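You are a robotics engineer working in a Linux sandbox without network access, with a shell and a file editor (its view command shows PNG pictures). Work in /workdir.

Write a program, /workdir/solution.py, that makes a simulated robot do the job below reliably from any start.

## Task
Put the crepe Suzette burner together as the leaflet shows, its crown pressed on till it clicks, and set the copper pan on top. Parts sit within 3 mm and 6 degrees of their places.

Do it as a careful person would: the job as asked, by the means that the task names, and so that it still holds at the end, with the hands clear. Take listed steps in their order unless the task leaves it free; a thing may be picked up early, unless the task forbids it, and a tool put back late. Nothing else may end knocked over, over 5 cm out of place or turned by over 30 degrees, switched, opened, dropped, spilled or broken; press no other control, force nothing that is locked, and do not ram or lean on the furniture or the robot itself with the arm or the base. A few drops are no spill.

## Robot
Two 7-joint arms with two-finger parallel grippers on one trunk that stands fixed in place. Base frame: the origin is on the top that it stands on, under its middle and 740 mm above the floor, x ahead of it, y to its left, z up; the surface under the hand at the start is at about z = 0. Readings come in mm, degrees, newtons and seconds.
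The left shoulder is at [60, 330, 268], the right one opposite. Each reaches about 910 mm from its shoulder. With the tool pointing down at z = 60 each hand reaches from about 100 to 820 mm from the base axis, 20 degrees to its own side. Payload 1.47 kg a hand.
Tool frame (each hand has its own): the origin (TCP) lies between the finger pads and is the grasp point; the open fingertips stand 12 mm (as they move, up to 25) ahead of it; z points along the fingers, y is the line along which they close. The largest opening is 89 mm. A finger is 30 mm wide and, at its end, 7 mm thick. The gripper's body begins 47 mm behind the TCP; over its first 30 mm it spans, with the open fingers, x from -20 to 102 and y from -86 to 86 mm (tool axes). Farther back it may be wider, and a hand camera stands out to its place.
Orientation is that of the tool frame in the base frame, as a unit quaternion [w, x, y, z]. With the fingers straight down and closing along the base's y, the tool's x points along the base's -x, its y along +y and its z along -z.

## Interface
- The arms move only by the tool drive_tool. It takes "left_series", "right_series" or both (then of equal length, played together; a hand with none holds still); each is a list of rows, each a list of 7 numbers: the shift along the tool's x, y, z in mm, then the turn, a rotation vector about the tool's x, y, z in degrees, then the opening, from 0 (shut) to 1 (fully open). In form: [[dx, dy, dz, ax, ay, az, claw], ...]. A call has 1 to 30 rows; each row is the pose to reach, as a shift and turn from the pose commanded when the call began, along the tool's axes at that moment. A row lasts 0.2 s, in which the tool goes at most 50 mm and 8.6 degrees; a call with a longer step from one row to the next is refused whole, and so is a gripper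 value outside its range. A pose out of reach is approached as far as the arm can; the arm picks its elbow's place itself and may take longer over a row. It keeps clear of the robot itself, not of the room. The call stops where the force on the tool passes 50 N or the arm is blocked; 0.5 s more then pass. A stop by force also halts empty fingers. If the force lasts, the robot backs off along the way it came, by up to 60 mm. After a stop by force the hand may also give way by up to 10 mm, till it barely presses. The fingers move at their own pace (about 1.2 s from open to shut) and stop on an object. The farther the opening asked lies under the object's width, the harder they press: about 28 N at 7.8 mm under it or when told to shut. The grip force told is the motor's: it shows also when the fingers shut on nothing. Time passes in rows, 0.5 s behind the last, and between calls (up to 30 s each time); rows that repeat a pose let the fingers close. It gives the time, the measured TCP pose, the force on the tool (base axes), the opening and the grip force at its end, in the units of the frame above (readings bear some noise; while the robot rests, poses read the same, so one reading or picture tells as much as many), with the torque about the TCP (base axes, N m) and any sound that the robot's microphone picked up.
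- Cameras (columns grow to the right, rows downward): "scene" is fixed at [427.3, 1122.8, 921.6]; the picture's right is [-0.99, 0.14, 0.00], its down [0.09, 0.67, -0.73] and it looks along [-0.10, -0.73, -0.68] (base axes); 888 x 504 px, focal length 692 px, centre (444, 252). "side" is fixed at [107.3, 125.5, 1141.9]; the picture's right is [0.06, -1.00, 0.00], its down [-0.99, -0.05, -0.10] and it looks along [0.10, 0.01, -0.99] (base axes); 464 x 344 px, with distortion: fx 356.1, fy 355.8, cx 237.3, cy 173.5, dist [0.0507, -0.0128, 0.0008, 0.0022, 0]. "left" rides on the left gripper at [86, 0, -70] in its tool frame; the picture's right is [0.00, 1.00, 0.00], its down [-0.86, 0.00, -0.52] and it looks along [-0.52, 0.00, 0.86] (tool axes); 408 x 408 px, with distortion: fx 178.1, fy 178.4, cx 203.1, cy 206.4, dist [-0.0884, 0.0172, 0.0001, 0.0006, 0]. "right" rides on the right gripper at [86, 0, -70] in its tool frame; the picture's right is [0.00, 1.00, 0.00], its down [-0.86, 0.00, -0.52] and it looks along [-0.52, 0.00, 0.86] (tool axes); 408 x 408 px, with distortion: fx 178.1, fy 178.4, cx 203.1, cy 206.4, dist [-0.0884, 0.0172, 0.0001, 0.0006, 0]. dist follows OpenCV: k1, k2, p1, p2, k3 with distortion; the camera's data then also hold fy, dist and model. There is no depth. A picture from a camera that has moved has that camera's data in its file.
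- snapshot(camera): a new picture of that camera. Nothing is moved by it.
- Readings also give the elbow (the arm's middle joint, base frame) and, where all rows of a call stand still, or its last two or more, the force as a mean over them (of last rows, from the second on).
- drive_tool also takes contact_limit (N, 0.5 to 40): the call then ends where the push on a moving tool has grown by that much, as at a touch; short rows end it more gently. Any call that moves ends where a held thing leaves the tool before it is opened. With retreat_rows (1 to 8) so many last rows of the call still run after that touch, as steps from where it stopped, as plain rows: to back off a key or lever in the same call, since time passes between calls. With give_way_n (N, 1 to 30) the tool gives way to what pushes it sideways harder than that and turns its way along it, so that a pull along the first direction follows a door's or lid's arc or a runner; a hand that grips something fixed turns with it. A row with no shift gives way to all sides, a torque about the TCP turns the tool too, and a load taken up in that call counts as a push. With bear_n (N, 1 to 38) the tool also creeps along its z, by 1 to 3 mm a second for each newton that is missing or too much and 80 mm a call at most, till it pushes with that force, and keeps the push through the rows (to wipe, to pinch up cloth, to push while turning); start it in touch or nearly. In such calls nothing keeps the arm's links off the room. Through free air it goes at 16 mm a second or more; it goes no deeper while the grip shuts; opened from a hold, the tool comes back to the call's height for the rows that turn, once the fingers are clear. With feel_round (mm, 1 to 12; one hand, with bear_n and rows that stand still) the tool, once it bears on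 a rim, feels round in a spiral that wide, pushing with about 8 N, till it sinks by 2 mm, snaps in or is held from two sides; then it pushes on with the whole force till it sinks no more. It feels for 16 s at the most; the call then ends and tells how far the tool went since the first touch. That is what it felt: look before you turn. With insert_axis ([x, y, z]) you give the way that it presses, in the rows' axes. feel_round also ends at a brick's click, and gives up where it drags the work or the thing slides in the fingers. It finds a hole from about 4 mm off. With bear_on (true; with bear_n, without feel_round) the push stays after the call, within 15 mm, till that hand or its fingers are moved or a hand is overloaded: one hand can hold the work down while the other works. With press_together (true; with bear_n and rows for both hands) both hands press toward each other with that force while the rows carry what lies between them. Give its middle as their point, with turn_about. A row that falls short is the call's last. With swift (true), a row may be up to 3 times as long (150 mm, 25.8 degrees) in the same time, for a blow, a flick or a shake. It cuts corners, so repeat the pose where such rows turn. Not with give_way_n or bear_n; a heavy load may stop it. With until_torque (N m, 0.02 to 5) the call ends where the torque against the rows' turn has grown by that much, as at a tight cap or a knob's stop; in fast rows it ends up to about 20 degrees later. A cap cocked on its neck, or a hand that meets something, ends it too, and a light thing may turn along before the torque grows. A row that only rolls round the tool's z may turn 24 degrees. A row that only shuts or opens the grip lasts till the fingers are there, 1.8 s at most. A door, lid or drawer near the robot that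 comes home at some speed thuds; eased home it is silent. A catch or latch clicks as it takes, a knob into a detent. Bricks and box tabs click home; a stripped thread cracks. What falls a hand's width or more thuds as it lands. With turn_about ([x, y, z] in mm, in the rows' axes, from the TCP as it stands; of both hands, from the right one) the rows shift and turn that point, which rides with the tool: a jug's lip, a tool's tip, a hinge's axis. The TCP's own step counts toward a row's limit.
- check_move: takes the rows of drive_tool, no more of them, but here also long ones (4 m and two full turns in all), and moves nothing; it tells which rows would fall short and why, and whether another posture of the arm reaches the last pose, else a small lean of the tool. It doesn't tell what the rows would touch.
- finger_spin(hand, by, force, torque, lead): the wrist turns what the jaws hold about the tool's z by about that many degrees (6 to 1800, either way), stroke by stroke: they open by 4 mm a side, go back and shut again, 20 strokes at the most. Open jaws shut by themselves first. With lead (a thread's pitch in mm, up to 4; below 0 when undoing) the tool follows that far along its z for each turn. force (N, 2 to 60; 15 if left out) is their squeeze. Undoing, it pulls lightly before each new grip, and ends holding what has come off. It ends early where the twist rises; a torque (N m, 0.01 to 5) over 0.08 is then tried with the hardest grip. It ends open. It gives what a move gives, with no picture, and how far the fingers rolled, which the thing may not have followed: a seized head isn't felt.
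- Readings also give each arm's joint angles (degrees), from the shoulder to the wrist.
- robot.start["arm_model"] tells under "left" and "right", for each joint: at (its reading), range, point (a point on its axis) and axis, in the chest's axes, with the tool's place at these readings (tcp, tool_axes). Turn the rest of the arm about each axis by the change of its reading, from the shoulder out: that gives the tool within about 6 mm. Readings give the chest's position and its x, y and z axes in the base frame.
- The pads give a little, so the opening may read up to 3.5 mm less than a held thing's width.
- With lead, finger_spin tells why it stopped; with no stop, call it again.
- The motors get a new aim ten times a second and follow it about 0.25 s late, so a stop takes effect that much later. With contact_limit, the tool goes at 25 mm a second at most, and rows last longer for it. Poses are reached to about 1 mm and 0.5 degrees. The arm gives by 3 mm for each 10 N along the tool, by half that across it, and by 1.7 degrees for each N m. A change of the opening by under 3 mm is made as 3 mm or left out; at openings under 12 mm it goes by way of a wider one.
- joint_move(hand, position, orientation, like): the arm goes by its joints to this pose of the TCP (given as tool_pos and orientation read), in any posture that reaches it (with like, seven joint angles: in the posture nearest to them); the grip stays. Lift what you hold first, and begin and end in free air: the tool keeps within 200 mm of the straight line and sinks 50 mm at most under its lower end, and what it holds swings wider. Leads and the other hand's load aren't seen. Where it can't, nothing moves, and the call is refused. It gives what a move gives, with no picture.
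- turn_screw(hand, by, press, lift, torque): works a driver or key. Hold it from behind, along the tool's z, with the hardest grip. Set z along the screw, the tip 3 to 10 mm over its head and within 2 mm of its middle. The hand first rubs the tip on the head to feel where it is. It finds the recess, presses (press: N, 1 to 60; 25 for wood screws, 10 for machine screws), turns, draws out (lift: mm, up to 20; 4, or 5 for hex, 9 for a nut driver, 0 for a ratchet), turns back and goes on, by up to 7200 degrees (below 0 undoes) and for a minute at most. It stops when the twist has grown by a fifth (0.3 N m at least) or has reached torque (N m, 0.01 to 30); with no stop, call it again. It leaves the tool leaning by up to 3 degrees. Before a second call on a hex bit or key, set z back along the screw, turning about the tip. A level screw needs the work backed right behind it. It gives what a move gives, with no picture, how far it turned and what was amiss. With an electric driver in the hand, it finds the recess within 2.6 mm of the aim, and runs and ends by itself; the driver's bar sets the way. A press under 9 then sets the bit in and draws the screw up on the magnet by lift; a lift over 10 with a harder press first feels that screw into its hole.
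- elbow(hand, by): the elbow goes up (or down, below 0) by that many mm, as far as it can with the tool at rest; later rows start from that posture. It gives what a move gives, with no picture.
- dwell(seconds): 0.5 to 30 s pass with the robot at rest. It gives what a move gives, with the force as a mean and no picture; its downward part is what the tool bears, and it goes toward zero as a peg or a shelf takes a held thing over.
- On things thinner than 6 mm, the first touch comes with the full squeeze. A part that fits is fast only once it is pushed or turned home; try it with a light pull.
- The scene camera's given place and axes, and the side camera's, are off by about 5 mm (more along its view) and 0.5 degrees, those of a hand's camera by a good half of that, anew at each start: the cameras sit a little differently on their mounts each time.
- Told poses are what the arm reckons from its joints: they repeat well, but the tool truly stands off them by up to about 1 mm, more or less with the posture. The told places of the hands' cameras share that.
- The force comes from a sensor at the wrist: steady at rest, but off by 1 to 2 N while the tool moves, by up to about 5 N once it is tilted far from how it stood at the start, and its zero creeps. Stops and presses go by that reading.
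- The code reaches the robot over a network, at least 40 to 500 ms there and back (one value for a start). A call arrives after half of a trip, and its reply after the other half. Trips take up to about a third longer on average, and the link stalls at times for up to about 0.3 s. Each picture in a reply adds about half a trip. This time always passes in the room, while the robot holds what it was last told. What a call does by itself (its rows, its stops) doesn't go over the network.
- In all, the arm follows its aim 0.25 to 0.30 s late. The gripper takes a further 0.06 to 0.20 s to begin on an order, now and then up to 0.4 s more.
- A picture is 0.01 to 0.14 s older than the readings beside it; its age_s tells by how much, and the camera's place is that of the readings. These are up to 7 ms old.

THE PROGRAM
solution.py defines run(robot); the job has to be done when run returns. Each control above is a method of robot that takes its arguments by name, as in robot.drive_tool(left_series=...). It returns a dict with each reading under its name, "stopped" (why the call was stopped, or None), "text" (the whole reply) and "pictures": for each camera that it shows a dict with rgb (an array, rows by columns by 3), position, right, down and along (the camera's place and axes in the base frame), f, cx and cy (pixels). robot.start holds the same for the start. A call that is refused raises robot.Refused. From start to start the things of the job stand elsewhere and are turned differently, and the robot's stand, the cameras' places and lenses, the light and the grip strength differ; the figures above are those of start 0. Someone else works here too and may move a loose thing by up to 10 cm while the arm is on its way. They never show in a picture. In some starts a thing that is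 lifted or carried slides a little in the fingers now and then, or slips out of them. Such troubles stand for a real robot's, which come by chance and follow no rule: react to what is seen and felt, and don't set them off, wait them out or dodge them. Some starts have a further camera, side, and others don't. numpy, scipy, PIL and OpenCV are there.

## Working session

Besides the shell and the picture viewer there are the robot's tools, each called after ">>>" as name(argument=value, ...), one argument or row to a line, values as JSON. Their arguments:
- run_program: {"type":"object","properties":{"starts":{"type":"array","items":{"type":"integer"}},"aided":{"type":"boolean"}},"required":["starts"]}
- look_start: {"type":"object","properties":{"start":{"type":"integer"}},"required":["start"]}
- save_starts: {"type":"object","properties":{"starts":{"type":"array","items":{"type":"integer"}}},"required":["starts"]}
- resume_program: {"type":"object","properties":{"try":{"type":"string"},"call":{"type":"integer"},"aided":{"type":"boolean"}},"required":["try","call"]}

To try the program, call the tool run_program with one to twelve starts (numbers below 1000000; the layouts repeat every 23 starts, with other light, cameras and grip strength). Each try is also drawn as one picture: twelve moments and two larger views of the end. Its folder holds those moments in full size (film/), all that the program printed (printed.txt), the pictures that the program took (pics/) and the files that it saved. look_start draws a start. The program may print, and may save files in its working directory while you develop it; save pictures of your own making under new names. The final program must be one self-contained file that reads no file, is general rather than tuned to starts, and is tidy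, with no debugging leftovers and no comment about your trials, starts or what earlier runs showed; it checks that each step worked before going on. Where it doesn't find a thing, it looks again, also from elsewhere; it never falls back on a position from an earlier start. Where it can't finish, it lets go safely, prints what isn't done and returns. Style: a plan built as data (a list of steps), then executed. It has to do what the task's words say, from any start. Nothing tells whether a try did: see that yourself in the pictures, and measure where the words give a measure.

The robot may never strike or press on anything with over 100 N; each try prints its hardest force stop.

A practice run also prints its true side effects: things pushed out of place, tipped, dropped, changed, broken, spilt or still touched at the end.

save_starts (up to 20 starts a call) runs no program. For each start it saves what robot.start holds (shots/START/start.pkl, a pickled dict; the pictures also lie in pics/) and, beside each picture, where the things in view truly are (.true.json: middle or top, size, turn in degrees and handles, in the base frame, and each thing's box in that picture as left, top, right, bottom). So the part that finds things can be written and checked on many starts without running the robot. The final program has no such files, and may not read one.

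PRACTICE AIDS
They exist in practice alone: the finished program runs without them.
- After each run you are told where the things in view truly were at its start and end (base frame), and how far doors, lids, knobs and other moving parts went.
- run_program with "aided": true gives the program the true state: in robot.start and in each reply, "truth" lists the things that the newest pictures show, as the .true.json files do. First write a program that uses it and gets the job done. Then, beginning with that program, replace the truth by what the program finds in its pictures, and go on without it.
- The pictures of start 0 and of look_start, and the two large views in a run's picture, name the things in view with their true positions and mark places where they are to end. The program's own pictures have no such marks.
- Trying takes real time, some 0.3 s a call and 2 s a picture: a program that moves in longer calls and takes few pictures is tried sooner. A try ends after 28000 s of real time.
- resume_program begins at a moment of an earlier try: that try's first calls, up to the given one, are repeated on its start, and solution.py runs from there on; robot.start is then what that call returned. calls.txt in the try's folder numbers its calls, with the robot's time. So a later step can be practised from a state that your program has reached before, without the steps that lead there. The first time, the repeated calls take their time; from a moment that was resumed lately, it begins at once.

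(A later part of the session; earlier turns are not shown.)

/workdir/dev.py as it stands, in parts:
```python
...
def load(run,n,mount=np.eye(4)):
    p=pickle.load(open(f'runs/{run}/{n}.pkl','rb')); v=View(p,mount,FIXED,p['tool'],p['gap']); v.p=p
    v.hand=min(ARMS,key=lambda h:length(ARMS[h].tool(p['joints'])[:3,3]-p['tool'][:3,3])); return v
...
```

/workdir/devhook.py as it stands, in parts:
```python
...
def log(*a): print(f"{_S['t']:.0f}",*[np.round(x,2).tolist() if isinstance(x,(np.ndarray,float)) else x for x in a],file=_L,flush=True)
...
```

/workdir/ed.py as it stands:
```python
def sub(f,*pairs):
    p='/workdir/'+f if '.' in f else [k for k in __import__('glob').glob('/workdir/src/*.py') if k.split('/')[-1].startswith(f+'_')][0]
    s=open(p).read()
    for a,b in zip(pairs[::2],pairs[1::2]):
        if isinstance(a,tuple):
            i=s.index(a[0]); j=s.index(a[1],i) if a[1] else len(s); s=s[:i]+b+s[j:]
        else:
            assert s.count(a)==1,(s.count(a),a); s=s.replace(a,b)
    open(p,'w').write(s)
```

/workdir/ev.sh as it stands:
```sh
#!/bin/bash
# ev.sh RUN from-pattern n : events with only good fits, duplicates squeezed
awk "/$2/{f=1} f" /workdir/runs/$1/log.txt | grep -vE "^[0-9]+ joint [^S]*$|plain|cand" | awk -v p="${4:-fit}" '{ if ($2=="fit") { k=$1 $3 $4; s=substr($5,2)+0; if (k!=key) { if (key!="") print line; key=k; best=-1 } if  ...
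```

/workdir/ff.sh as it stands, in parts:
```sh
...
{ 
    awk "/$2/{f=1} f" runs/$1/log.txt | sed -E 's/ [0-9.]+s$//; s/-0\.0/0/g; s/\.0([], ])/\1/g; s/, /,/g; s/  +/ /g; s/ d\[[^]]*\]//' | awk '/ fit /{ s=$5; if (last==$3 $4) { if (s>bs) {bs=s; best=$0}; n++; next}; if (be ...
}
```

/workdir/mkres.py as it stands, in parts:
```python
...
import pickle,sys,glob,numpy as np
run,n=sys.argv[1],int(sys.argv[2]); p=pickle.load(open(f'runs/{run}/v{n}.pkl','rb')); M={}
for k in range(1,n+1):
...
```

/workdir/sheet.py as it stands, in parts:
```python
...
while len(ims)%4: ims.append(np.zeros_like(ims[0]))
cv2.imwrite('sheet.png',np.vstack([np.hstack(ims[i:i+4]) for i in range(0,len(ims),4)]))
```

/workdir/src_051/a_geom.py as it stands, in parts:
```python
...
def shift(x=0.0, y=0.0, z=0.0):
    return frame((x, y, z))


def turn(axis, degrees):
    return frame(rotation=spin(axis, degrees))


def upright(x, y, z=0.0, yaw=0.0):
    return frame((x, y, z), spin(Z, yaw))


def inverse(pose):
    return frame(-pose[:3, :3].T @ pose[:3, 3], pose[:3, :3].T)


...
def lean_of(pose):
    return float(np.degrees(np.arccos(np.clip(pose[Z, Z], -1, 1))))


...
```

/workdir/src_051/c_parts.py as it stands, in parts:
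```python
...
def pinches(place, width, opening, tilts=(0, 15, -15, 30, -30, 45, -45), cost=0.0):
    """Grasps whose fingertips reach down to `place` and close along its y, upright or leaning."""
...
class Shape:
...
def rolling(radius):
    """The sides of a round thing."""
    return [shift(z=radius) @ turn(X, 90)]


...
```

```bash
cd /workdir; ./ev.sh 052_start201 "DROP" 90
```

```text
179 DROP wick block [0.78,101.98,68.6]
181 drive l [378.1,246.6,131.3] F [0,0,0] gap 29.7 
183 drive l [378,246.6,131.2] F [0,0,0] gap 0 N23 
183 PRINT put the wick block in the cup: the wick block is not where it was
185 drive l [377.4,246.7,173.7] F [0,0,0] gap 0 N23 
191 fit block v[37,38] s0.22 e71 err[49.7 83.1 z0.1/-18 y0 t0.0/119]
198 fit block v[37,38,39] s0.22 e308 err[1.5 -13.3 z0.2/-18 y0 t0.0/119]
243 fit block v[40,41] s0.12 e170 err[-6.1 -3.1 z0.1/-18 y0 t0.0/119]
249 fit block v[40,41,42] s0.16 e238 err[-0.2 -1.2 z-0.1/-18 y0 t0.1/119]
312 fit block v[43,44,45,46,47,48,49,50,51,52] s0.23 e131 err[288.4 -697.9 z0.4/-18 y0 t0.0/119]
324 fit block v[53,54] s0.26 e171 err[342.4 -692.4 z-0.1/-18 y0 t0.0/119]
330 fit block v[53,54,55] s0.19 e244 err[343.4 -694.6 z0/-18 y0 t0.0/119]
362 fit block v[56,57] s0.22 e118 err[314.8 -722 z0.1/-18 y0 t0.0/119]
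370 fit block v[56,57,58] s0.24 e178 err[297.9 -687.2 z-0.1/-18 y0 t0.1/119]
402 fit block v[59,60] s0.25 e135 err[303.2 -682.3 z-0.1/-18 y0 t0.0/119]
409 fit block v[59,60,61] s0.23 e185 err[298.9 -687.9 z0/-18 y0 t0.0/119]
430 --- no choice
430 --- no choice
430 --- no choice
435 drive l [202.6,533.7,342.5] F [0,1,0] gap 0 N23 
440 drive l [388.1,323,78] F [0,0,0] gap 0 N22 
443 drive l [387.9,323,70.6] F [0,0,0] gap 0 N23 STOP stopped in row 7 (left hand): the force on the tool changed 
447 drive l [391.7,373.4,41.4] F [0,0,0] gap 0 N23 
449 drive l [391.6,373.4,141] F [0,1,0] gap 0 N23 
455 fit block v[62,63] s0.19 e191 err[0.1 3.1 z0.1/-16 y0 t0.0/119]
462 fit block v[62,63,64] s0.22 e266 err[0.1 3.1 z-0.1/-16 y0 t0.0/119]
506 fit block v[65,66] s0.22 e139 err[-2.3 1 z-0.2/-16 y0 t0.1/119]
510 fit block v[65,66,67] s0.21 e194 err[0.5 3.8 z-0.1/-16 y0 t0.1/119]
510 --- no choice
510 --- no choice
510 --- no choice
547 drive l [202.7,533.8,342.4] F [0,0,0] gap 0 N23 
553 drive l [343.3,299,76.1] F [0,0,0] gap 0 N23 
558 drive l [343.8,298.7,35.4] F [0,0,0] gap 0 N22 STOP stopped in row 23 (left hand): the force on the tool changed 
563 drive l [292.9,301.2,35.2] F [-2,2,7] gap 0 N21 
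565 drive l [293.8,300.9,136.6] F [0,0,0] gap 0 N23 
571 fit block v[68,69] s0.18 e190 err[-19.8 150.2 z0.1/-20 y0 t0.0/119]
578 fit block v[68,69,70] s0.18 e190 err[-19.8 150.2 z0.1/-20 y0 t0.0/119]
626 fit block v[71,72] s0.32 e168 err[-67.8 -33.8 z-0.1/-20 y0 t0.0/119]
630 fit block v[71,72,73] s0.16 e226 err[-1 2.1 z-0.1/-20 y0 t0.0/119]
690 fit block v[74,75,76,77,78,79,80,81,82,83] s0.11 e363 err[52 -750.1 z-0.1/-20 y0 t0.0/119]
704 fit block v[84,85] s0.22 e118 err[326.8 -722 z0.1/-20 y0 t0.0/119]
710 fit block v[84,85,86] s0.29 e179 err[310.2 -686.1 z-0.1/-20 y0 t0.0/119]
742 fit block v[87,88] s0.18 e173 err[354.2 -680.3 z-0.1/-20 y0 t0.0/119]
748 fit block v[87,88,89] s0.15 e247 err[355.7 -676.8 z-0.1/-20 y0 t0.0/119]
781 fit block v[90,91] s0.17 e174 err[359.2 -680.4 z0.0/-20 y0 t0.0/119]
790 fit block v[90,91,92] s0.18 e266 err[362.9 -710.4 z0.2/-20 y0 t0.0/119]
814 --- no choice
814 --- no choice
814 --- no choice
818 drive l [202.8,533.8,342.6] F [0,0,0] gap 0 N23 
824 drive l [372.6,321.4,79.2] F [0,0,0] gap 0 N23 
826 drive l [373.3,321.2,71.2] F [-1,0,0] gap 0 N23 STOP stopped in row 6 (left hand): the force on the tool changed 
831 drive l [390.6,368.1,42.7] F [0,0,0] gap 0 N23 
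833 drive l [389.8,368.2,140.8] F [0,0,0] gap 0 N23 
839 fit block v[93,94] s0.18 e214 err[2.3 7.3 z-0.2/-20 y0 t0.1/119]
846 fit block v[93,94,95] s0.19 e286 err[2.3 5.2 z-0.2/-20 y0 t0.0/119]
888 fit block v[96,97] s0.15 e128 err[2.1 16 z-0.1/-20 y0 t0.0/119]
891 fit block v[96,97,98] s0.16 e175 err[2.2 15.9 z0.1/-20 y0 t0.0/119]
891 PRINT put the wick block in the cup: no hand can bring the wick block to its place
891 --- no choice
891 --- no choice
891 --- no choice
929 drive l [202.4,533.7,342.4] F [-1,0,0] gap 0 N22 
934 drive l [232.7,462.3,82.1] F [0,0,0] gap 0 N23 
940 drive l [225.8,455,41.5] F [-1,0,1] gap 0 N22 STOP stopped in row 24 (left hand): the force on the tool changed 
945 drive l [250.6,496.6,41.2] F [-2,-3,8] gap 0 N22 
947 drive l [250.8,496.7,140.7] F [0,0,0] gap 0 N23 
953 fit block v[99,100] s0.16 e212 err[-139.7 173.4 z0.1/-20 y0 t0.0/119]
960 fit block v[99,100,101] s0.19 e287 err[-139.9 173.2 z-0.1/-20 y0 t0.0/119]
1021 fit block v[102,103,104,105,106,107,108,109,110,111] s0.25 e280 err[-127.5 159.3 z-0.2/-20 y0 t0.0/119]
1031 fit block v[112,113] s0.20 e221 err[-129.7 182 z0/-20 y0 t0.0/119]
1038 fit block v[112,113,114] s0.18 e303 err[-113.6 167.8 z-0.2/-20 y0 t0.0/119]
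1068 fit block v[115,116] s0.29 e121 err[-127.8 159.1 z-0.4/-20 y0 t0.1/119]
1070 fit block v[115,116,117] s0.31 e173 err[-128.1 159.1 z-0.4/-20 y0 t0.0/119]
1099 fit block v[118,119] s0.29 e150 err[313.5 -681.2 z0/-20 y0 t0.0/119]
1104 fit block v[118,119,120] s0.26 e218 err[313.2 -680.1 z-0.1/-20 y0 t0.0/119]
1136 fit block v[121,122] s0.16 e174 err[360.3 -679.5 z0.1/-20 y0 t0.0/119]
1145 fit block v[121,122,123] s0.16 e266 err[364.6 -717.4 z0.1/-20 y0 t0.0/119]
1170 --- no choice
1170 --- no choice
1170 --- no choice
1174 drive l [202.4,533.4,342.5] F [-1,0,0] gap 0 N23 
1179 drive l [252.3,473.3,94.9] F [-1,0,0] gap 0 N23 
1185 drive l [252.9,474,38.6] F [0,0,0] gap 0 N22 STOP stopped in row 25 (left hand): the force on the tool changed 
1190 drive l [281.9,514.2,38.4] F [-1,-1,4] gap 0 N23 
1192 drive l [281.6,513.9,156.6] F [-1,0,0] gap 0 N23 
1198 fit block v[124,125] s0.22 e215 err[-97.1 187.3 z0.1/-20 y0 t0.0/119]
1205 fit block v[124,125,126] s0.20 e302 err[-97.2 187.2 z0/-20 y0 t0.0/119]
1265 fit block v[127,128,129,130,131,132,133,134,135,136] s0.26 e310 err[-117.2 186.3 z-0.7/-20 y0 t0.0/119]
```

```bash
cd /workdir; sed -n '1,/^class Chart/p' src/d_vision.py; grep -h "fit block" runs/0[2-5]*/log.txt | grep -oE "/[0-9]+\] " | sort | uniq -c | sort -k2.2n | tr '\n' ' '
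```

```text
# ----------------------------------------------------------------------------
# Seeing: things are picked out on charts of the table, then fitted by their edges
# ----------------------------------------------------------------------------

FAR = 1e5
SURE = 0.33               # the score of a fit that bears out a thing where it was expected
CLEAR, FOUND = 0.58, 0.45  # merits of a fit in a search: beyond doubt, and enough if there is no better
LEANS = np.array([turn(Z, way) @ turn(X, lean) @ turn(Z, -way) for lean in range(0, 49, 12)
                  for way in np.linspace(0, 360, lean // 2 or 1, endpoint=False)])
JOSTLES = np.array([upright(1.3 * x, 1.3 * y, 0, 4 * yaw) for x, y, yaw in product((-1, 0, 1), repeat=3)])


def edge_tensor(image, blur):
    """The products of the colour gradients, as three channels."""
    smooth = cv2.GaussianBlur(image, (0, 0), blur)
    dx, dy = (cv2.Sobel(smooth, -1, *order, scale=0.125) for order in ((1, 0), (0, 1)))
    return np.dstack([(a * b) @ np.full(3, 1 / 3, np.float32) for a, b in ((dx, dx), (dx, dy), (dy, dy))])


def sample(image, places, how=cv2.INTER_LINEAR):
    return cv2.remap(image, places.astype(np.float32), None, how)


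def edge_fields(tensor, faint, spreads):
    """Thinned edges as two channels, the cosine and sine of twice their direction, blurred by each spread."""
    doubled = tensor[..., 2] - tensor[..., 0] - 2j * tensor[..., 1]
    strength, across = np.sqrt(abs(doubled)), np.angle(-doubled) / 2
    places = np.dstack(np.indices(strength.shape, np.float32)[::-1])
    step = np.dstack([np.cos(across), np.sin(across)])
    crest = (strength >= sample(strength, places + step)) & (strength > sample(strength, places - step))
    doubled *= crest / (strength**2 + faint**2)
    field = np.dstack([doubled.real, doubled.imag])
    return [cv2.GaussianBlur(field, (0, 0), spread) * (2.3 * spread) for spread in spreads]


def doubled_direction(directions):
    x, y = np.moveaxis(directions, -1, 0)[:2]
    return np.stack([x * x - y * y, 2 * x * y], -1) / (x * x + y * y + 1e-12)[..., None]


def gripper_solid(gap):
    def solid(x, y, z):
        back, aside = finger_reach(gap) + 2 - z, abs(y) - gap / 2
        finger = (abs(x) < 17) & between(back, 0, 90) & between(aside, -1, np.interp(back, [25, 60], [11, 44]))
        links = (abs(x) < 17) & (back > 48) & between(aside, -14, 0)
        return finger | links | (abs(x) < 30) & (abs(y) < 62) & between(z, -140, -38)
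    return solid


def camera_pose(picture):
    axes = Rotation.from_matrix(np.c_[picture["right"], picture["down"], picture["along"]])
    return frame(picture["position"], axes.as_matrix())


class View:
    """One picture, with its camera and with the parts of the robot that are in its way."""

    def __init__(self, picture, mount, robot_balls, tool=None, gap=FULL_GAP):
        self.rgb = np.asarray(picture["rgb"], np.uint8)
        self.told = camera_pose(picture)
        self.pose = self.told @ mount
        self.focal = np.float32([picture["f"], picture.get("fy", picture["f"])])
        self.centre = np.float32([picture["cx"], picture["cy"]])
        self.distortion = np.float32(picture.get("dist", np.zeros(5)))
        self.tool = tool
        self.screens = [] if tool is None else [(tool, gripper_solid(gap))]
        self.depth = self.clear_depth(robot_balls)
        if tool is not None:
            robot_balls = np.vstack([robot_balls, placed_balls(tool, gripper_balls(gap)[:-3])])
        self.open = np.float32(self.clear_depth(robot_balls) == FAR)
        self.zoom = 1 if tool is None else 2
        enlarged = cv2.resize(np.float32(self.rgb), None, fx=self.zoom, fy=self.zoom, interpolation=cv2.INTER_CUBIC)
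        self.tensor = edge_tensor(enlarged, self.zoom / 2) * self.zoom**2

    @cached_property
    def fields(self):
        """Edges blurred widely and narrowly."""
        return [cv2.resize(field, self.rgb.shape[1::-1], interpolation=cv2.INTER_AREA)
                for field in edge_fields(self.tensor, 3.0, (2.5 * self.zoom, self.zoom))]

    @cached_property
    def lit(self):
        """How far each pixel's surroundings are bright enough for edges to show."""
        grey = cv2.blur(self.rgb.mean(2), (3, 3))
        brightest = cv2.dilate(grey, np.ones((5, 5))) / np.percentile(grey[self.open > 0], 85)
        return np.clip((brightest - 0.12) / 0.16, 0.1, 1).astype(np.float32)

    @cached_property
    def tints(self):
        """How dark and how warm in colour each pixel is beside the table."""
        pixels = self.rgb[self.open > 0]
        low, high = np.percentile(pixels.sum(1), (55, 92))
        table = np.median(pixels[between(pixels.sum(1), low - 1, high + 1)], 0)
        relative = (cv2.GaussianBlur(np.float32(self.rgb), (0, 0), 0.6) + 6) / np.float32(table + 6)
        warm = np.clip((np.log(relative[..., 0] / relative[..., 2]) - 0.25) / 0.3, 0, 1)
        return {DARK: np.clip((0.62 - relative.mean(2)) / 0.2, 0, 1) * (1 - warm), WARM: warm}

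    def pixels(self, points):
        """Where points, given in the camera's frame, lie in the picture."""
        flat = np.clip(points[..., :2] / np.maximum(points[..., 2:], 1), -2.5, 2.5)
        k1, k2, p1, p2, k3 = self.distortion
        r2 = flat[..., :1] ** 2 + flat[..., 1:] ** 2
        skew = np.array([p2, p1])
        bent = flat * (1 + r2 * (k1 + r2 * (k2 + r2 * k3)) + 2 * (flat @ skew)[..., None]) + r2 * skew
        return bent * self.focal + self.centre

    def project(self, poses, edges):
        """The pixels of edge samples, and the step in pixels from one sample to the next."""
        axes = np.swapaxes(poses[..., :3, :3], -1, -2)
        points = edges[:, :3] @ axes + poses[..., None, :3, 3]
        pixels = self.pixels(points)
        return pixels, (self.pixels(points + 0.1 * EDGE_STEP * edges[:, 3:] @ axes) - pixels) * 10

    def clear_depth(self, balls):
        """How far each pixel sees before it meets one of these balls."""
        depth = np.full(self.rgb.shape[:2], FAR, np.float32)
        centres = carry(inverse(self.pose), balls[:, :3])
        around = circle(6, 0)[:, :3] / 6
        for index in np.argsort(-length(centres)):
            centre, radius = centres[index], balls[index, 3]
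            if centre[Z] > 0.7 * radius:
                rim = self.pixels(around @ np.linalg.svd(centre[None])[2][::-1] * radius + centre)
                cv2.fillConvexPoly(depth, cv2.convexHull(rim.round().astype(np.int32)), length(centre))
        return np.pad(depth[3:-3, 3:-3], 3)

    def visible(self, shape, pose, screens):
        """The edges of a shape at this pose that neither it nor anything else hides."""
        eye = self.pose[:3, 3]
        edges = shape.outline(carry(inverse(pose), eye))
        pixels, steps = self.project(inverse(self.pose) @ pose, edges)
        in_front = length(carry(pose, edges[:, :3]) - eye) < sample(self.depth, pixels[None], cv2.INTER_NEAREST)[0]
        edges = edges[in_front & (length(steps) > 0.15)]
        for place, solid in [(pose, shape.solid), *self.screens, *screens]:
            points = carry(inverse(place) @ pose, edges[:, :3])
            rays = carry(inverse(place), eye) - points
            reach = length(rays)[:, None]
            share = np.minimum(np.linspace(1.5, min(reach.max(initial=2), 330), 170) / reach, 1)
            inside = solid(*(points.T[..., None] + rays.T[..., None] * share).astype(np.float32))
            edges = edges[~inside.any(1)]
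        return edges

    def without(self, things):
        """This view with the edges of these things wiped out."""
        view, kept = copy(self), np.ones(self.tensor.shape[:2], np.float32)
        for thing in things:
            pixels, steps = self.project(inverse(self.pose) @ thing.pose, self.visible(thing.shape, thing.pose, ()))
            dashes = (pixels[:, None] + steps[:, None] * [[-0.5], [0.5]] + 0.5) * self.zoom
            cv2.polylines(kept, list(np.int32(dashes)), False, 0, 3 * self.zoom)
        view.tensor = self.tensor * cv2.GaussianBlur(kept, (0, 0), 1)[..., None]
        vars(view).pop("fields", None)
        return view

    def seek(self, pixels, normals, reach):
        """How far along each normal the picture has an edge, and how distinct it is."""
        offsets = np.arange(-reach, reach + 0.01, 0.25)
        places = (pixels[:, None] + offsets[:, None] * normals[:, None]) * self.zoom + (self.zoom - 1) / 2
        xx, xy, yy = np.moveaxis(sample(self.tensor, places, cv2.INTER_CUBIC), -1, 0)
        a, b = normals[:, :1], normals[:, 1:]
        across = np.sqrt(np.maximum(xx * a * a + 2 * xy * a * b + yy * b * b, 0))
        along = np.sqrt(np.maximum(xx + yy - across**2, 0))[:, 1:-1]
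        before, here, after = across[:, :-2], across[:, 1:-1], across[:, 2:]
        crest = (here > before) & (here >= after) & (here > 2.5) & (here > 2 * along)
        merit = crest * np.sqrt(here) * np.exp(-2 * (offsets[1:-1] / reach) ** 2)
        best = np.arange(len(pixels)), merit.argmax(1)
        bend = np.minimum(before[best] - 2 * here[best] + after[best], -1e-6)
        between_samples = np.clip(0.125 * (before[best] - after[best]) / bend, -0.25, 0.25)
        return offsets[1:-1][best[1]] + between_samples, crest[best] * np.minimum(here[best] / 10, 1)


def adjust(sights, seen_from, spread, reaches=(3, 2, 1.5, 1.25)):
    """Fit some numbers so that edges meet the pictures; also tell how much of each sight then does.

    A sight is a view with the edges that show in it. seen_from(view, numbers) gives their pose
    in that camera, and spread how far from zero the numbers may be expected.
    """
    numbers, nudges = np.zeros(len(spread)), np.eye(len(spread)) * 0.01
    for reach in reaches:
        rows = []
        for view, edges in sights:
            poses = np.array([seen_from(view, numbers + nudge) for nudge in [0, *nudges]])
            pixels, steps = view.project(poses, edges)
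            normals = steps[0, :, ::-1] * (1, -1) / length(steps[0])[:, None]
            offsets, distinct = view.seek(pixels[0], normals, reach)
            slopes = ((pixels[1:] - pixels[0]) * normals).sum(-1).T / 0.01
            extent = np.minimum(length(steps[0]) / 2, 1) * sample(view.lit, pixels[:1])[0]
            rows.append((slopes, offsets, distinct, extent))
        slopes, offsets, distinct, _ = map(np.concatenate, zip(*rows))
        worth = np.concatenate([extent / (1 + extent.sum() / 60) for *_, extent in rows])
        change, prior = np.zeros(len(spread)), np.diag(1 / np.square(spread))
        for _ in range(5):
            weights = worth * distinct / (0.2 + (offsets - slopes @ change) ** 2 * (1.6 / reach) ** 2)
            weighted = slopes.T * weights
            change = np.linalg.solve(weighted @ slopes + prior, weighted @ offsets - prior @ numbers)
        numbers = numbers + change
    tallies = [(extent @ ((distinct > 0) & (abs(offsets - slopes @ change) < 0.6)), extent.sum())
               for slopes, offsets, distinct, extent in rows]
    return numbers, np.array(tallies)


def agreement(sights, poses, sharp):
    """How well the edges of the sights lie on edges in the pictures, for each of many poses."""
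    total, extent = np.zeros(len(poses)), 10.0
    for view, edges in sights:
        pixels, steps = view.project(inverse(view.pose) @ poses, edges[::1 + len(edges) // 300])
        field = sample(view.fields[sharp], pixels)
        weights = np.minimum(length(steps[0]) / 2, 1)
        total += np.minimum((field * doubled_direction(steps)).sum(-1), 1) @ weights
        extent += weights.sum()
    return total / extent


@dataclass
class Fit:
    pose: np.ndarray
    score: float           # the share of its visible edges that the pictures bear out
    extent: float          # how much of its edges is visible, in pairs of pixels
    likeness: float = 0.0  # how much its place on a chart looked like it

    @property
    def merit(self):
        return self.score * self.extent / (self.extent + 25)

    @property
    def promise(self):
        return self.score + self.likeness

    def __lt__(self, other):
        return self.score < other.score


def sights_of(shape, pose, views, screens):
    sights = [(view, view.visible(shape, pose, screens)) for view in views]
    return [sight for sight in sights if len(sight[1]) > 3]


def fit(shape, pose, views, spread, screens=(), pivot=None, hunt=True):
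    """Fit a shape's pose. It may be off by about `spread`, a twist about the pivot frame."""
    pivot = pose if pivot is None else pivot
    spread = np.maximum(spread, 0.01)
    local = inverse(pivot) @ pose
    sights = sights_of(shape, pose, views, screens)
    if sights and hunt:
        best, chance = np.zeros(6), np.random.default_rng(0)
        for scale, sharp in ((1, 0), (0.5, 0), (0.3, 1), (0.12, 1)):
            twists = best + np.vstack([np.zeros(6), chance.normal(0, scale * spread, (300, 6))])
            merit = agreement(sights, pivot @ from_twist(twists) @ local, sharp)
            best = twists[(merit - 0.004 * length(twists / spread) ** 2).argmax()]
        local = from_twist(best) @ local
        sights = sights_of(shape, pivot @ local, views, screens)
    if not sights:
        return Fit(pose, 0.0, 0.0)
    twist, tallies = adjust(sights, lambda view, twist: inverse(view.pose) @ pivot @ from_twist(twist) @ local,
                            spread, (2, 1.5, 1.25, 1.25))
    matched, extent = tallies.sum(0)
    return Fit(pivot @ from_twist(twist) @ local, matched / (extent + 3), extent)


def plainest(fits, slack=0.06):
    """The first of some ever freer fits that is about as good as the best."""
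    return next(found for found in fits if found.score > max(fits).score - slack - 7 / (found.extent + 20))


def clearest(fits):
    """The first of some fits that is beyond doubt, or else the best."""
    best = Fit(UPRIGHT, 0.0, 0.0)
    for found in fits:
        best = found if found.merit > best.merit else best
        if best.merit > CLEAR:
            break
    return best


def best_turn(shape, pose, views, screens):
    """The pose, turned about its own upright to where the shape's edges agree best."""
    coarse = [pose @ turn(Z, yaw) for yaw in range(0, 360, 30)]
    fine = frame(np.zeros((15, 3)), spin(Z, np.arange(-14, 15, 2)))
    merits = [agreement(sights_of(shape, middle, views, screens), middle @ fine, 0) for middle in coarse]
    i, j = np.unravel_index(np.argmax(merits), np.shape(merits))
    return coarse[i] @ fine[j]


def mounting(shape, views, poses, screens):
    """How a hand's camera truly sits, from the poses that one thing seemed to have in its views."""
    spread = np.array([2, 2, 3, 0.2, 0.2, 0.2, 8, 8, 0.15, 0.05, 0.05, 4])
    sights = [(view, view.visible(shape, pose, screens)) for view, pose in zip(views, poses)]

    def seen_from(view, numbers):
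        return inverse(view.told @ from_twist(numbers[:6])) @ stand @ from_twist(numbers[6:])

    def misfit(numbers):
        return np.concatenate([numbers / spread] + [
            np.subtract(*view.project(np.array([seen_from(view, numbers), inverse(view.pose) @ pose]),
                                      edges[::10])[0]).ravel() for (view, edges), pose in zip(sights, poses)])

    stand = upright(*poses[-1][:2, 3], 0, yaw_of(poses[-1]))
    rough = least_squares(misfit, np.zeros(12)).x
    rest, tallies = adjust(sights, lambda view, numbers: seen_from(view, rough + numbers), spread)
    return from_twist((rough + rest)[:6]), stand @ from_twist((rough + rest)[6:]), min(np.divide(*tallies.T))


class Chart:
      6 /4]       28 /2]      698 /1]     2492 /119]     5004 /0]  
```

```bash
cd /workdir; awk '$1>=191 && $1<=430' runs/052_start201/log.txt | grep "fit block" | sort -k5.2 -t' ' -r | awk '{print}' | grep -E "s0\.[3-9]" | cut -c1-150 | head -30
```

```text
402   fit block v[59, 60] s0.35 e120 d[12.6, -1.8, 0.1, -0.0, 0.0, -0.0] err[308.8 -696.2 z0.1/-18.0 y0.0 t0.0/119] 0.1s
409   fit block v[59, 60, 61] s0.38 e125 d[-2.4, -0.3, 18.9, 30.2, -1.7, 5.0] err[309.7 -677.8 z23.2/-18.0 y0.0 t153.7/119] 0.1s
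409   fit block v[59, 60, 61] s0.36 e126 d[0.6, 0.3, 0.1, -0.0, 0.6, -0.2] err[309.4 -678.4 z23.3/-18.0 y0.0 t153.4/119] 0.1s
409   fit block v[59, 60, 61] s0.31 e140 d[-0.6, -3.2, 2.0, 6.2, 1.2, -7.2] err[303.1 -689.9 z31.9/-18.0 y0.0 t132.1/119] 0.1s
409   fit block v[59, 60, 61] s0.30 e203 d[-0.3, -0.9, -0.7, 5.4, -0.2, -0.2] err[271.9 -712.8 z19.6/-18.0 y0.0 t89.4/119] 0.2s
409   fit block v[59, 60, 61] s0.30 e173 d[10.0, 2.6, 0.0, -0.0, 0.0, -0.0] err[303.6 -696.2 z0.0/-18.0 y0.0 t0.0/119] 0.1s
409   fit block v[59, 60, 61] s0.30 e141 d[4.7, -0.4, 2.8, 9.1, -1.2, -12.0] err[303.7 -689.4 z29.7/-18.0 y0.0 t129.1/119] 0.1s
370   fit block v[56, 57, 58] s0.45 e117 d[0.8, 0.4, 16.5, 32.0, -14.2, -4.2] err[307.3 -685.9 z23.6/-18.0 y0.0 t153.3/119] 0.1s
370   fit block v[56, 57, 58] s0.42 e115 d[0.5, 0.4, 0.3, 0.8, -1.3, 0.3] err[306.8 -686.4 z23.5/-18.0 y0.0 t154.4/119] 0.1s
330   fit block v[53, 54, 55] s0.35 e159 d[2.2, 4.6, -5.2, -4.3, -4.1, -3.8] err[321.7 -692.0 z41.5/-18.0 y0.0 t120.7/119] 0.1s
330   fit block v[53, 54, 55] s0.34 e161 d[0.1, 0.3, -0.3, -0.0, -0.1, -0.1] err[321.5 -692.1 z42.0/-18.0 y0.0 t120.7/119] 0.1s
330   fit block v[53, 54, 55] s0.33 e157 d[-8.8, 3.0, -0.5, -3.9, 1.2, 1.6] err[321.5 -691.8 z40.6/-18.0 y0.0 t121.0/119] 0.1s
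330   fit block v[53, 54, 55] s0.31 e147 d[-0.3, -2.5, 1.9, 6.9, 5.9, -5.3] err[303.7 -689.0 z31.3/-18.0 y0.0 t132.6/119] 0.1s
312   fit block v[43, 44, 45, 46, 47, 48, 49, 50, 51, 52] s0.30 e75 d[-2.0, 0.5, -0.0, 0.0, 0.0, -0.0] err[312.6 -696.0 z-0.0/-18.0 y0.0 t0.0/119] 0.0
243   fit block v[40, 41] s0.41 e4 d[-6.9, 5.9, 0.2, 0.0, -0.0, -0.0] err[-144.2 -196.8 z0.2/-18.0 y0.0 t0.0/119] 0.0s
249   fit block v[40, 41, 42] s0.55 e162 d[0.2, -0.2, 0.1, -0.1, -0.2, -0.4] err[6.2 -21.7 z26.9/-18.0 y0.0 t108.7/119] 0.3s
249   fit block v[40, 41, 42] s0.55 e161 d[0.2, -0.9, 1.1, -0.8, 0.7, 0.7] err[6.3 -21.7 z27.2/-18.0 y0.0 t108.9/119] 0.3s
249   fit block v[40, 41, 42] s0.54 e163 d[-1.2, -1.1, 2.1, -3.8, 3.1, 4.3] err[6.3 -21.9 z27.7/-18.0 y0.0 t109.3/119] 0.3s
249   fit block v[40, 41, 42] s0.53 e98 d[1.6, -2.1, -0.2, 0.7, -0.7, -0.9] err[-14.3 -174.0 z82.3/-18.0 y0.0 t155.7/119] 0.1s
249   fit block v[40, 41, 42] s0.53 e9 d[11.9, 10.1, 5.4, 6.5, -2.8, -15.6] err[-152.2 -224.9 z108.0/-18.0 y0.0 t135.6/119] 0.0s
249   fit block v[40, 41, 42] s0.49 e159 d[0.1, 1.4, 3.7, -11.6, -10.3, 0.4] err[5.5 -24.5 z35.0/-18.0 y0.0 t111.7/119] 0.2s
249   fit block v[40, 41, 42] s0.48 e131 d[-2.4, -7.1, 7.6, 19.4, -4.3, 6.0] err[-0.4 -9.0 z25.6/-18.0 y0.0 t145.5/119] 0.2s
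249   fit block v[40, 41, 42] s0.48 e128 d[0.9, 2.0, 15.9, 26.0, -0.2, -2.5] err[-0.7 -10.2 z27.3/-18.0 y0.0 t149.8/119] 0.3s
249   fit block v[40, 41, 42] s0.48 e108 d[-0.8, 0.1, 0.3, 0.4, -0.6, 0.0] err[-45.2 -39.9 z36.1/-18.0 y0.0 t164.5/119] 0.1s
249   fit block v[40, 41, 42] s0.45 e9 d[-0.3, 0.2, 0.6, 0.4, 0.9, -0.3] err[-152.8 -224.8 z107.7/-18.0 y0.0 t135.7/119] 0.0s
249   fit block v[40, 41, 42] s0.38 e143 d[-2.0, -1.4, 5.7, 11.8, -13.6, 4.4] err[6.6 -18.6 z29.8/-18.0 y0.0 t138.2/119] 0.5s
249   fit block v[40, 41, 42] s0.37 e248 d[4.4, -0.9, -0.1, 0.2, -4.1, -8.1] err[-0.3 3.6 z17.6/-18.0 y0.0 t71.2/119] 0.3s
249   fit block v[40, 41, 42] s0.37 e145 d[0.1, 0.8, 6.4, 20.6, -1.3, 5.2] err[-39.2 -34.2 z40.8/-18.0 y0.0 t158.4/119] 0.2s
249   fit block v[40, 41, 42] s0.37 e124 d[3.4, 0.1, 14.9, 27.2, -8.7, -9.0] err[-45.9 -40.3 z36.3/-18.0 y0.0 t164.2/119] 0.2s
249   fit block v[40, 41, 42] s0.37 e105 d[10.9, -2.1, 11.9, 24.5, 6.7, -6.4] err[51.1 -28.5 z34.4/-18.0 y0.0 t162.7/119] 0.1s
```

```bash
cd /workdir; python - <<'E'
from ed import sub
sub('c','''    return Shape(
        "wick block",''','''    side, on_stem = *rolling(21), shift(z=31.05) @ turn(X, 119.4)
    by_body = [replace(grasp, tool=inverse(side) @ grasp.tool) for yaw in (90, -90)
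               for grasp in pinches(upright(0, -13, 7, yaw), 42, 62, (0, 15, -15), cost=5)]
    return Shape(
        "wick block",''',
'''grasps=pinches(shift(z=35), 14, 34), sides=rolling(21))''','''grasps=pinches(shift(z=35), 14, 34) + by_body, sides=[side, on_stem])''',
'lean_of(attitude) > 135','lean_of(attitude) > 105')
E
cat > ev.sh <<'E'
#!/bin/bash
# ev.sh RUN from-pattern n : events with only good fits, duplicates squeezed
awk "/$2/{f=1} f" /workdir/runs/$1/log.txt | sed -E 's/, /,/g' | grep -vE "^[0-9]+ joint [^S]*$|plain|cand" | awk -v p="${4:-fit}" '{ if ($2=="fit") { k=$1 $3 $4; e=substr($6,2)+0; s=(substr($5,2)+0)*e/(e+25); if (k!=key) { if (key!="") print line; key=k; best=-1 } if (s>best) {best=s; line=$0} } else { if (key!="") print line; key=""; print } }' | sed -E 's/ [0-9.]+s$//; s/-0\.0/0/g; s/\.0([], ])/\1/g; s/  +/ /g; s/ d\[[^]]*\]//' | cut -c1-120 | head -${3:-50}
E
grep -E "DROP|=====|PRINT" runs/052_start203/log.txt | cut -c1-110 | tail -42;  ./ev.sh 052_start203 "===== set pan support 2" 70
```

```text
0 ===== find the leaflet
0 ===== find the parts
22 ===== set the fuel cup in the base's ring
97 DROP fuel cup [110.26, 39.44, 44.06]
101 PRINT set the fuel cup in the base's ring: the fuel cup is not where it was
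128 PRINT set the fuel cup in the base's ring: the burner base is not where it was
151 ===== put the wick block in the cup
183 ===== set the crown over the stem
221 ===== press the crown on till it clicks
221 ===== make room for the handles
293 ===== lay the regulator on the crown
330 ===== see where the wind guard has its window
355 ===== set the wind guard over them
383 DROP wind guard [132.88, -99.74, 29.86]
386 PRINT set the wind guard over them: the wind guard is not where it was
409 ===== set the wind guard aside
409 ===== see whether the fitted parts still sit right
467 ===== see which way the pan supports face
485 ===== set pan support 1 in its notch
531 DROP pan support [8.15, -58.39, 130.61]
534 PRINT set pan support 1 in its notch: the pan support is not where it was
632 PRINT set pan support 1 in its notch: the pan support does not sit right
632 ===== see whether the fitted parts still sit right
754 PRINT set pan support 1 in its notch: the pan support does not sit right
754 ===== see whether the fitted parts still sit right
808 ===== set pan support 2 in its notch
830 DROP pan support [-41.47, 37.13, 122.34]
833 PRINT set pan support 2 in its notch: the pan support is not where it was
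1089 PRINT set pan support 2 in its notch: the pan support is not where it was
1167 PRINT set pan support 2 in its notch: the pan support is not where it was
1248 PRINT set pan support 2 in its notch: the pan support is not where it was
1500 PRINT set pan support 2 in its notch: the pan support is not where it was
1753 PRINT set pan support 2 in its notch: the pan support is not where it was
2011 PRINT set pan support 2 in its notch: the pan support is not where it was
2016 PRINT Not done: set pan support 2 in its notch; set pan support 3 in its notch; set the pan on top; take 
808 ===== set pan support 2 in its notch
808 --- choice left cost 7.87 grasp 3 tilt 30.0
810 drive l [90.5,99.3,217] F [0,0,0] gap 22.7 
813 fit block v[143] s0.78 e633 err[0.5 -0.5 z0.1/0 y-0.6 t0.0/0]
816 drive l [392.8,302,101.4] F [0,0,0] gap 22.7 
816 fit support v[144] s0.79 e89 err[0.3 -0.8 z4.0/4 y-1 t0.1/0]
816 fit support v[143,144] s0.81 e195 err[0.4 -1 z3.7/4 y-0.9 t0.1/0]
819 drive l [393,302.6,57.4] F [0,0,0] gap 22.7 
821 drive l [392.9,302.6,57.4] F [0,0,0] gap 7.7 N26 
821 fit support v[145] s0.58 e48 err[0.9 -1.1 z3.9/4 y-0.6 t0.9/0]
821 held z 3.84 off [0.6,0.5,0.6,0.3,0,0.5]
823 drive l [392.6,302.5,85.2] F [0,0,-1] gap 7.7 N26 
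823 fit support v[146] s0.74 e71 err[0.7 -1.6 z31.3/31 y-0.3 t1.3/0]
823 held z 31.67 off [0.1,0.5,0.5,0,-0.2,0.5]
830 DROP pan support [-41.47,37.13,122.34]
831 drive l [28.5,181.9,175.7] F [1,0,0] gap 24 
833 drive l [28.5,181.9,175.7] F [0,0,0] gap 0 N20 
833 PRINT set pan support 2 in its notch: the pan support is not where it was
834 drive l [28.2,182.5,183.9] F [0,0,0] gap 0 N20 
840 fit support v[147,148] s0.84 e19 err[33.4 -49 z0.0/70 y0.5 t0.0/0]
848 fit support v[147,148,149] s0.52 e336 err[-5.6 4.1 z77.0/79 y1.1 t3.8/10]
894 fit support v[150,151] s0.28 e84 err[80.2 91.6 z0.0/79 y-82.9 t0.0/10]
904 fit support v[150,151,152] s0.38 e103 err[-169.6 -96.4 z8.0/79 y-69.3 t52.6/10]
958 fit support v[153,154,155,156,157,158,159,160,161,162] s0.24 e179 err[577.6 -494.6 z0.2/70 y-99.9 t0.0/0]
968 fit support v[163,164] s0.30 e188 err[309.3 102.4 z-0.2/4 y-37.2 t0.1/0]
977 fit support v[163,164,165] s0.31 e165 err[263.4 239.5 z-0.3/4 y-48.6 t0.0/0]
1010 fit support v[166,167] s0.27 e196 err[315.5 130.7 z0.1/4 y135.4 t0.0/0]
1018 fit support v[166,167,168] s0.35 e343 err[272.8 139.2 z19.1/4 y-43.9 t74.3/0]
1051 fit support v[169,170] s0.31 e166 err[268.6 332.1 z-0.1/4 y148.3 t0.1/0]
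1056 fit support v[169,170,171] s0.38 e177 err[310.3 194.9 z3.5/4 y68.4 t86.6/0]
1089 fit support v[172,173,174] s0.18 e20 err[-4.5 1.7 z76.9/79 y1.3 t3.3/10]
1089 PRINT set pan support 2 in its notch: the pan support is not where it was
1099 fit support v[175,176] s0.58 e20 err[-5.3 2.9 z77.2/79 y-2.4 t4.1/10]
1108 fit support v[175,176,177] s0.57 e106 err[-168.5 -42.5 z8.2/79 y-40.6 t52.3/10]
1152 fit support v[178,179] s0.68 e199 err[-5.7 4.1 z76.8/79 y1 t3.8/10]
1167 fit support v[180,181,182] s0.29 e22 err[-4.8 1.9 z76.1/79 y2.9 t3.3/10]
1167 PRINT set pan support 2 in its notch: the pan support is not where it was
1177 fit support v[183,184] s0.39 e66 err[-128.2 -111.8 z-0.3/79 y-54 t0.1/10]
1186 fit support v[183,184,185] s0.52 e96 err[-177.1 -106.8 z-0.7/79 y-63 t48.6/10]
1231 fit support v[186,187] s0.66 e200 err[-5.2 3.9 z76.4/79 y1.3 t3.4/10]
1248 fit support v[188,189,190] s0.28 e18 err[-3.9 3.1 z77.2/79 y0.8 t3.8/10]
1248 PRINT set pan support 2 in its notch: the pan support is not where it was
1258 fit support v[191,192] s0.59 e17 err[-5.3 3.8 z76.6/79 y-2.2 t3.7/10]
1266 fit support v[191,192,193] s0.50 e102 err[-171.6 -40.7 z6.0/79 y137.2 t52.2/10]
1311 fit support v[194,195] s0.62 e206 err[-5.1 3.4 z77.0/79 y0.8 t3.0/10]
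1316 fit support v[194,195,196] s0.52 e305 err[-4.2 2.5 z78.2/79 y0.5 t2.4/10]
1369 fit support v[197,198,199,200,201,202,203,204,205,206] s0.23 e106 err[249.8 122.3 z-0.3/4 y-45.3 t0.1/0]
1381 fit support v[207,208] s0.31 e149 err[314.3 273.4 z0.1/4 y-45.6 t0.0/0]
1389 fit support v[207,208,209] s0.31 e336 err[279.2 166.8 z13.7/4 y138.2 t63.4/0]
1421 fit support v[210,211] s0.40 e157 err[268.4 340.2 z0.2/4 y147.1 t0.1/0]
1427 fit support v[210,211,212] s0.48 e228 err[325.7 171.3 z1.4/4 y138.5 t7.2/0]
1458 fit support v[213,214] s0.28 e192 err[317.2 132.7 z0.0/4 y139 t0.1/0]
1466 fit support v[213,214,215] s0.36 e330 err[274.5 140.2 z13.9/4 y137.9 t75.7/0]
1500 fit support v[216,217,218] s0.32 e19 err[-4.5 1.6 z77.2/79 y3.7 t3.5/10]
1500 PRINT set pan support 2 in its notch: the pan support is not where it was
1509 fit support v[219,220] s0.56 e18 err[-4.7 2.6 z77.2/79 y-2.3 t3.9/10]
1518 fit support v[219,220,221] s0.58 e100 err[-168.1 -103.8 z8.5/79 y109.2 t51.9/10]
1563 fit support v[222,223] s0.54 e212 err[-4.1 3.5 z77.5/79 y1.3 t2.8/10]
1568 fit support v[222,223,224] s0.49 e304 err[-3.6 2.6 z78.6/79 y0.6 t2.4/10]
1620 fit support v[225,226,227,228,229,230,231,232,233,234] s0.27 e97 err[247.5 105.1 z-0.2/4 y-44.9 t0.0/0]
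1633 fit support v[235,236] s0.25 e186 err[315 182.8 z0.5/4 y131.9 t0.0/0]
1640 fit support v[235,236,237] s0.35 e315 err[274.2 137.2 z17.1/4 y138.8 t79.8/0]
1672 fit support v[238,239] s0.31 e92 err[319.8 -50.9 z-0.1/4 y141.6 t0.1/0]
1681 fit support v[238,239,240] s0.29 e317 err[273.5 110.6 z16.9/4 y-49.1 t75.0/0]
1714 fit support v[241,242] s0.37 e184 err[323.3 324.3 z-0.1/4 y137 t0.1/0]
1719 fit support v[241,242,243] s0.38 e168 err[191 293 z-0.1/4 y-42.6 t0.1/0]
1753 fit support v[244,245,246] s0.27 e17 err[-3.7 2.7 z77.4/79 y1.4 t4.2/10]
1753 PRINT set pan support 2 in its notch: the pan support is not where it was
1763 fit support v[247,248] s0.33 e61 err[-126.8 -116.9 z-0.3/79 y-55.2 t0.1/10]
1772 fit support v[247,248,249] s0.53 e100 err[-100.4 -125.3 z5.4/79 y126.6 t39.9/10]
```

```bash
cd /workdir; cat > sv2.py <<'E'
import sys,pickle,cv2,numpy as np
run=sys.argv[1]; ims=[]
for n in sys.argv[2].split(','):
    p=pickle.load(open(f'runs/{run}/v{n}.pkl','rb')); im=(255*np.clip(np.asarray(p['rgb'])/215.,0,1)**.7).astype(np.uint8)
    im=cv2.resize(im,(480,480) if im.shape[0]==408 else (480,480),interpolation=cv2.INTER_CUBIC); cv2.putText(im,n,(4,20),0,.7,(255,0,255),2); ims.append(im)
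while len(ims)%3: ims.append(0*ims[0])
cv2.imwrite('sheet.png',np.vstack([np.hstack(ims[i:i+3]) for i in range(0,len(ims),3)])[...,::-1])
E
python sv2.py 052_start203 147,148,149,172,173,174; awk '$1==1089' runs/052_start203/log.txt | cut -c1-170;  awk '$1>1056 && $1<=1089' runs/052_start203/log.txt | grep joint | cut -c1-120
```

```text
1089 joint r [76.1, 98.2, 183.7] F [0.0, 1.0, 0.0] gap 0.0 N21 q [64, -13, 21, 141, 21, 40, 130] dq 2.22  
1089   fit support v[172, 173, 174] s0.18 e20 d[-2.2, 1.4, 0.1, -0.2, 0.8, 0.2] err[-4.5 1.7 z76.9/79.0 y1.3 t3.3/10] 0.1s
1089 PRINT set pan support 2 in its notch: the pan support is not where it was
1080 joint l [203.3, 534.0, 343.2] F [1.0, -0.0, 0.0] gap 0.0 N20 q [-53, -45, -1, 135, -1, 90, 1] dq 1.8  
1083 joint r [407.0, -221.3, 276.4] F [0.0, 1.0, 0.0] gap 0.0 N21 q [5, -25, 8, 134, 10, 68, 54] dq 0.75  
1085 joint r [99.8, 118.6, 183.9] F [0.0, 1.0, -1.0] gap 0.0 N21 q [64, -6, 16, 133, 20, 46, 107] dq 1.4  
1087 joint r [46.2, 87.3, 184.0] F [0.0, 1.0, 0.0] gap 0.0 N21 q [58, -19, 33, 146, 21, 37, 156] dq 1.39  
1089 joint r [76.1, 98.2, 183.7] F [0.0, 1.0, 0.0] gap 0.0 N21 q [64, -13, 21, 141, 21, 40, 130] dq 2.22  
```

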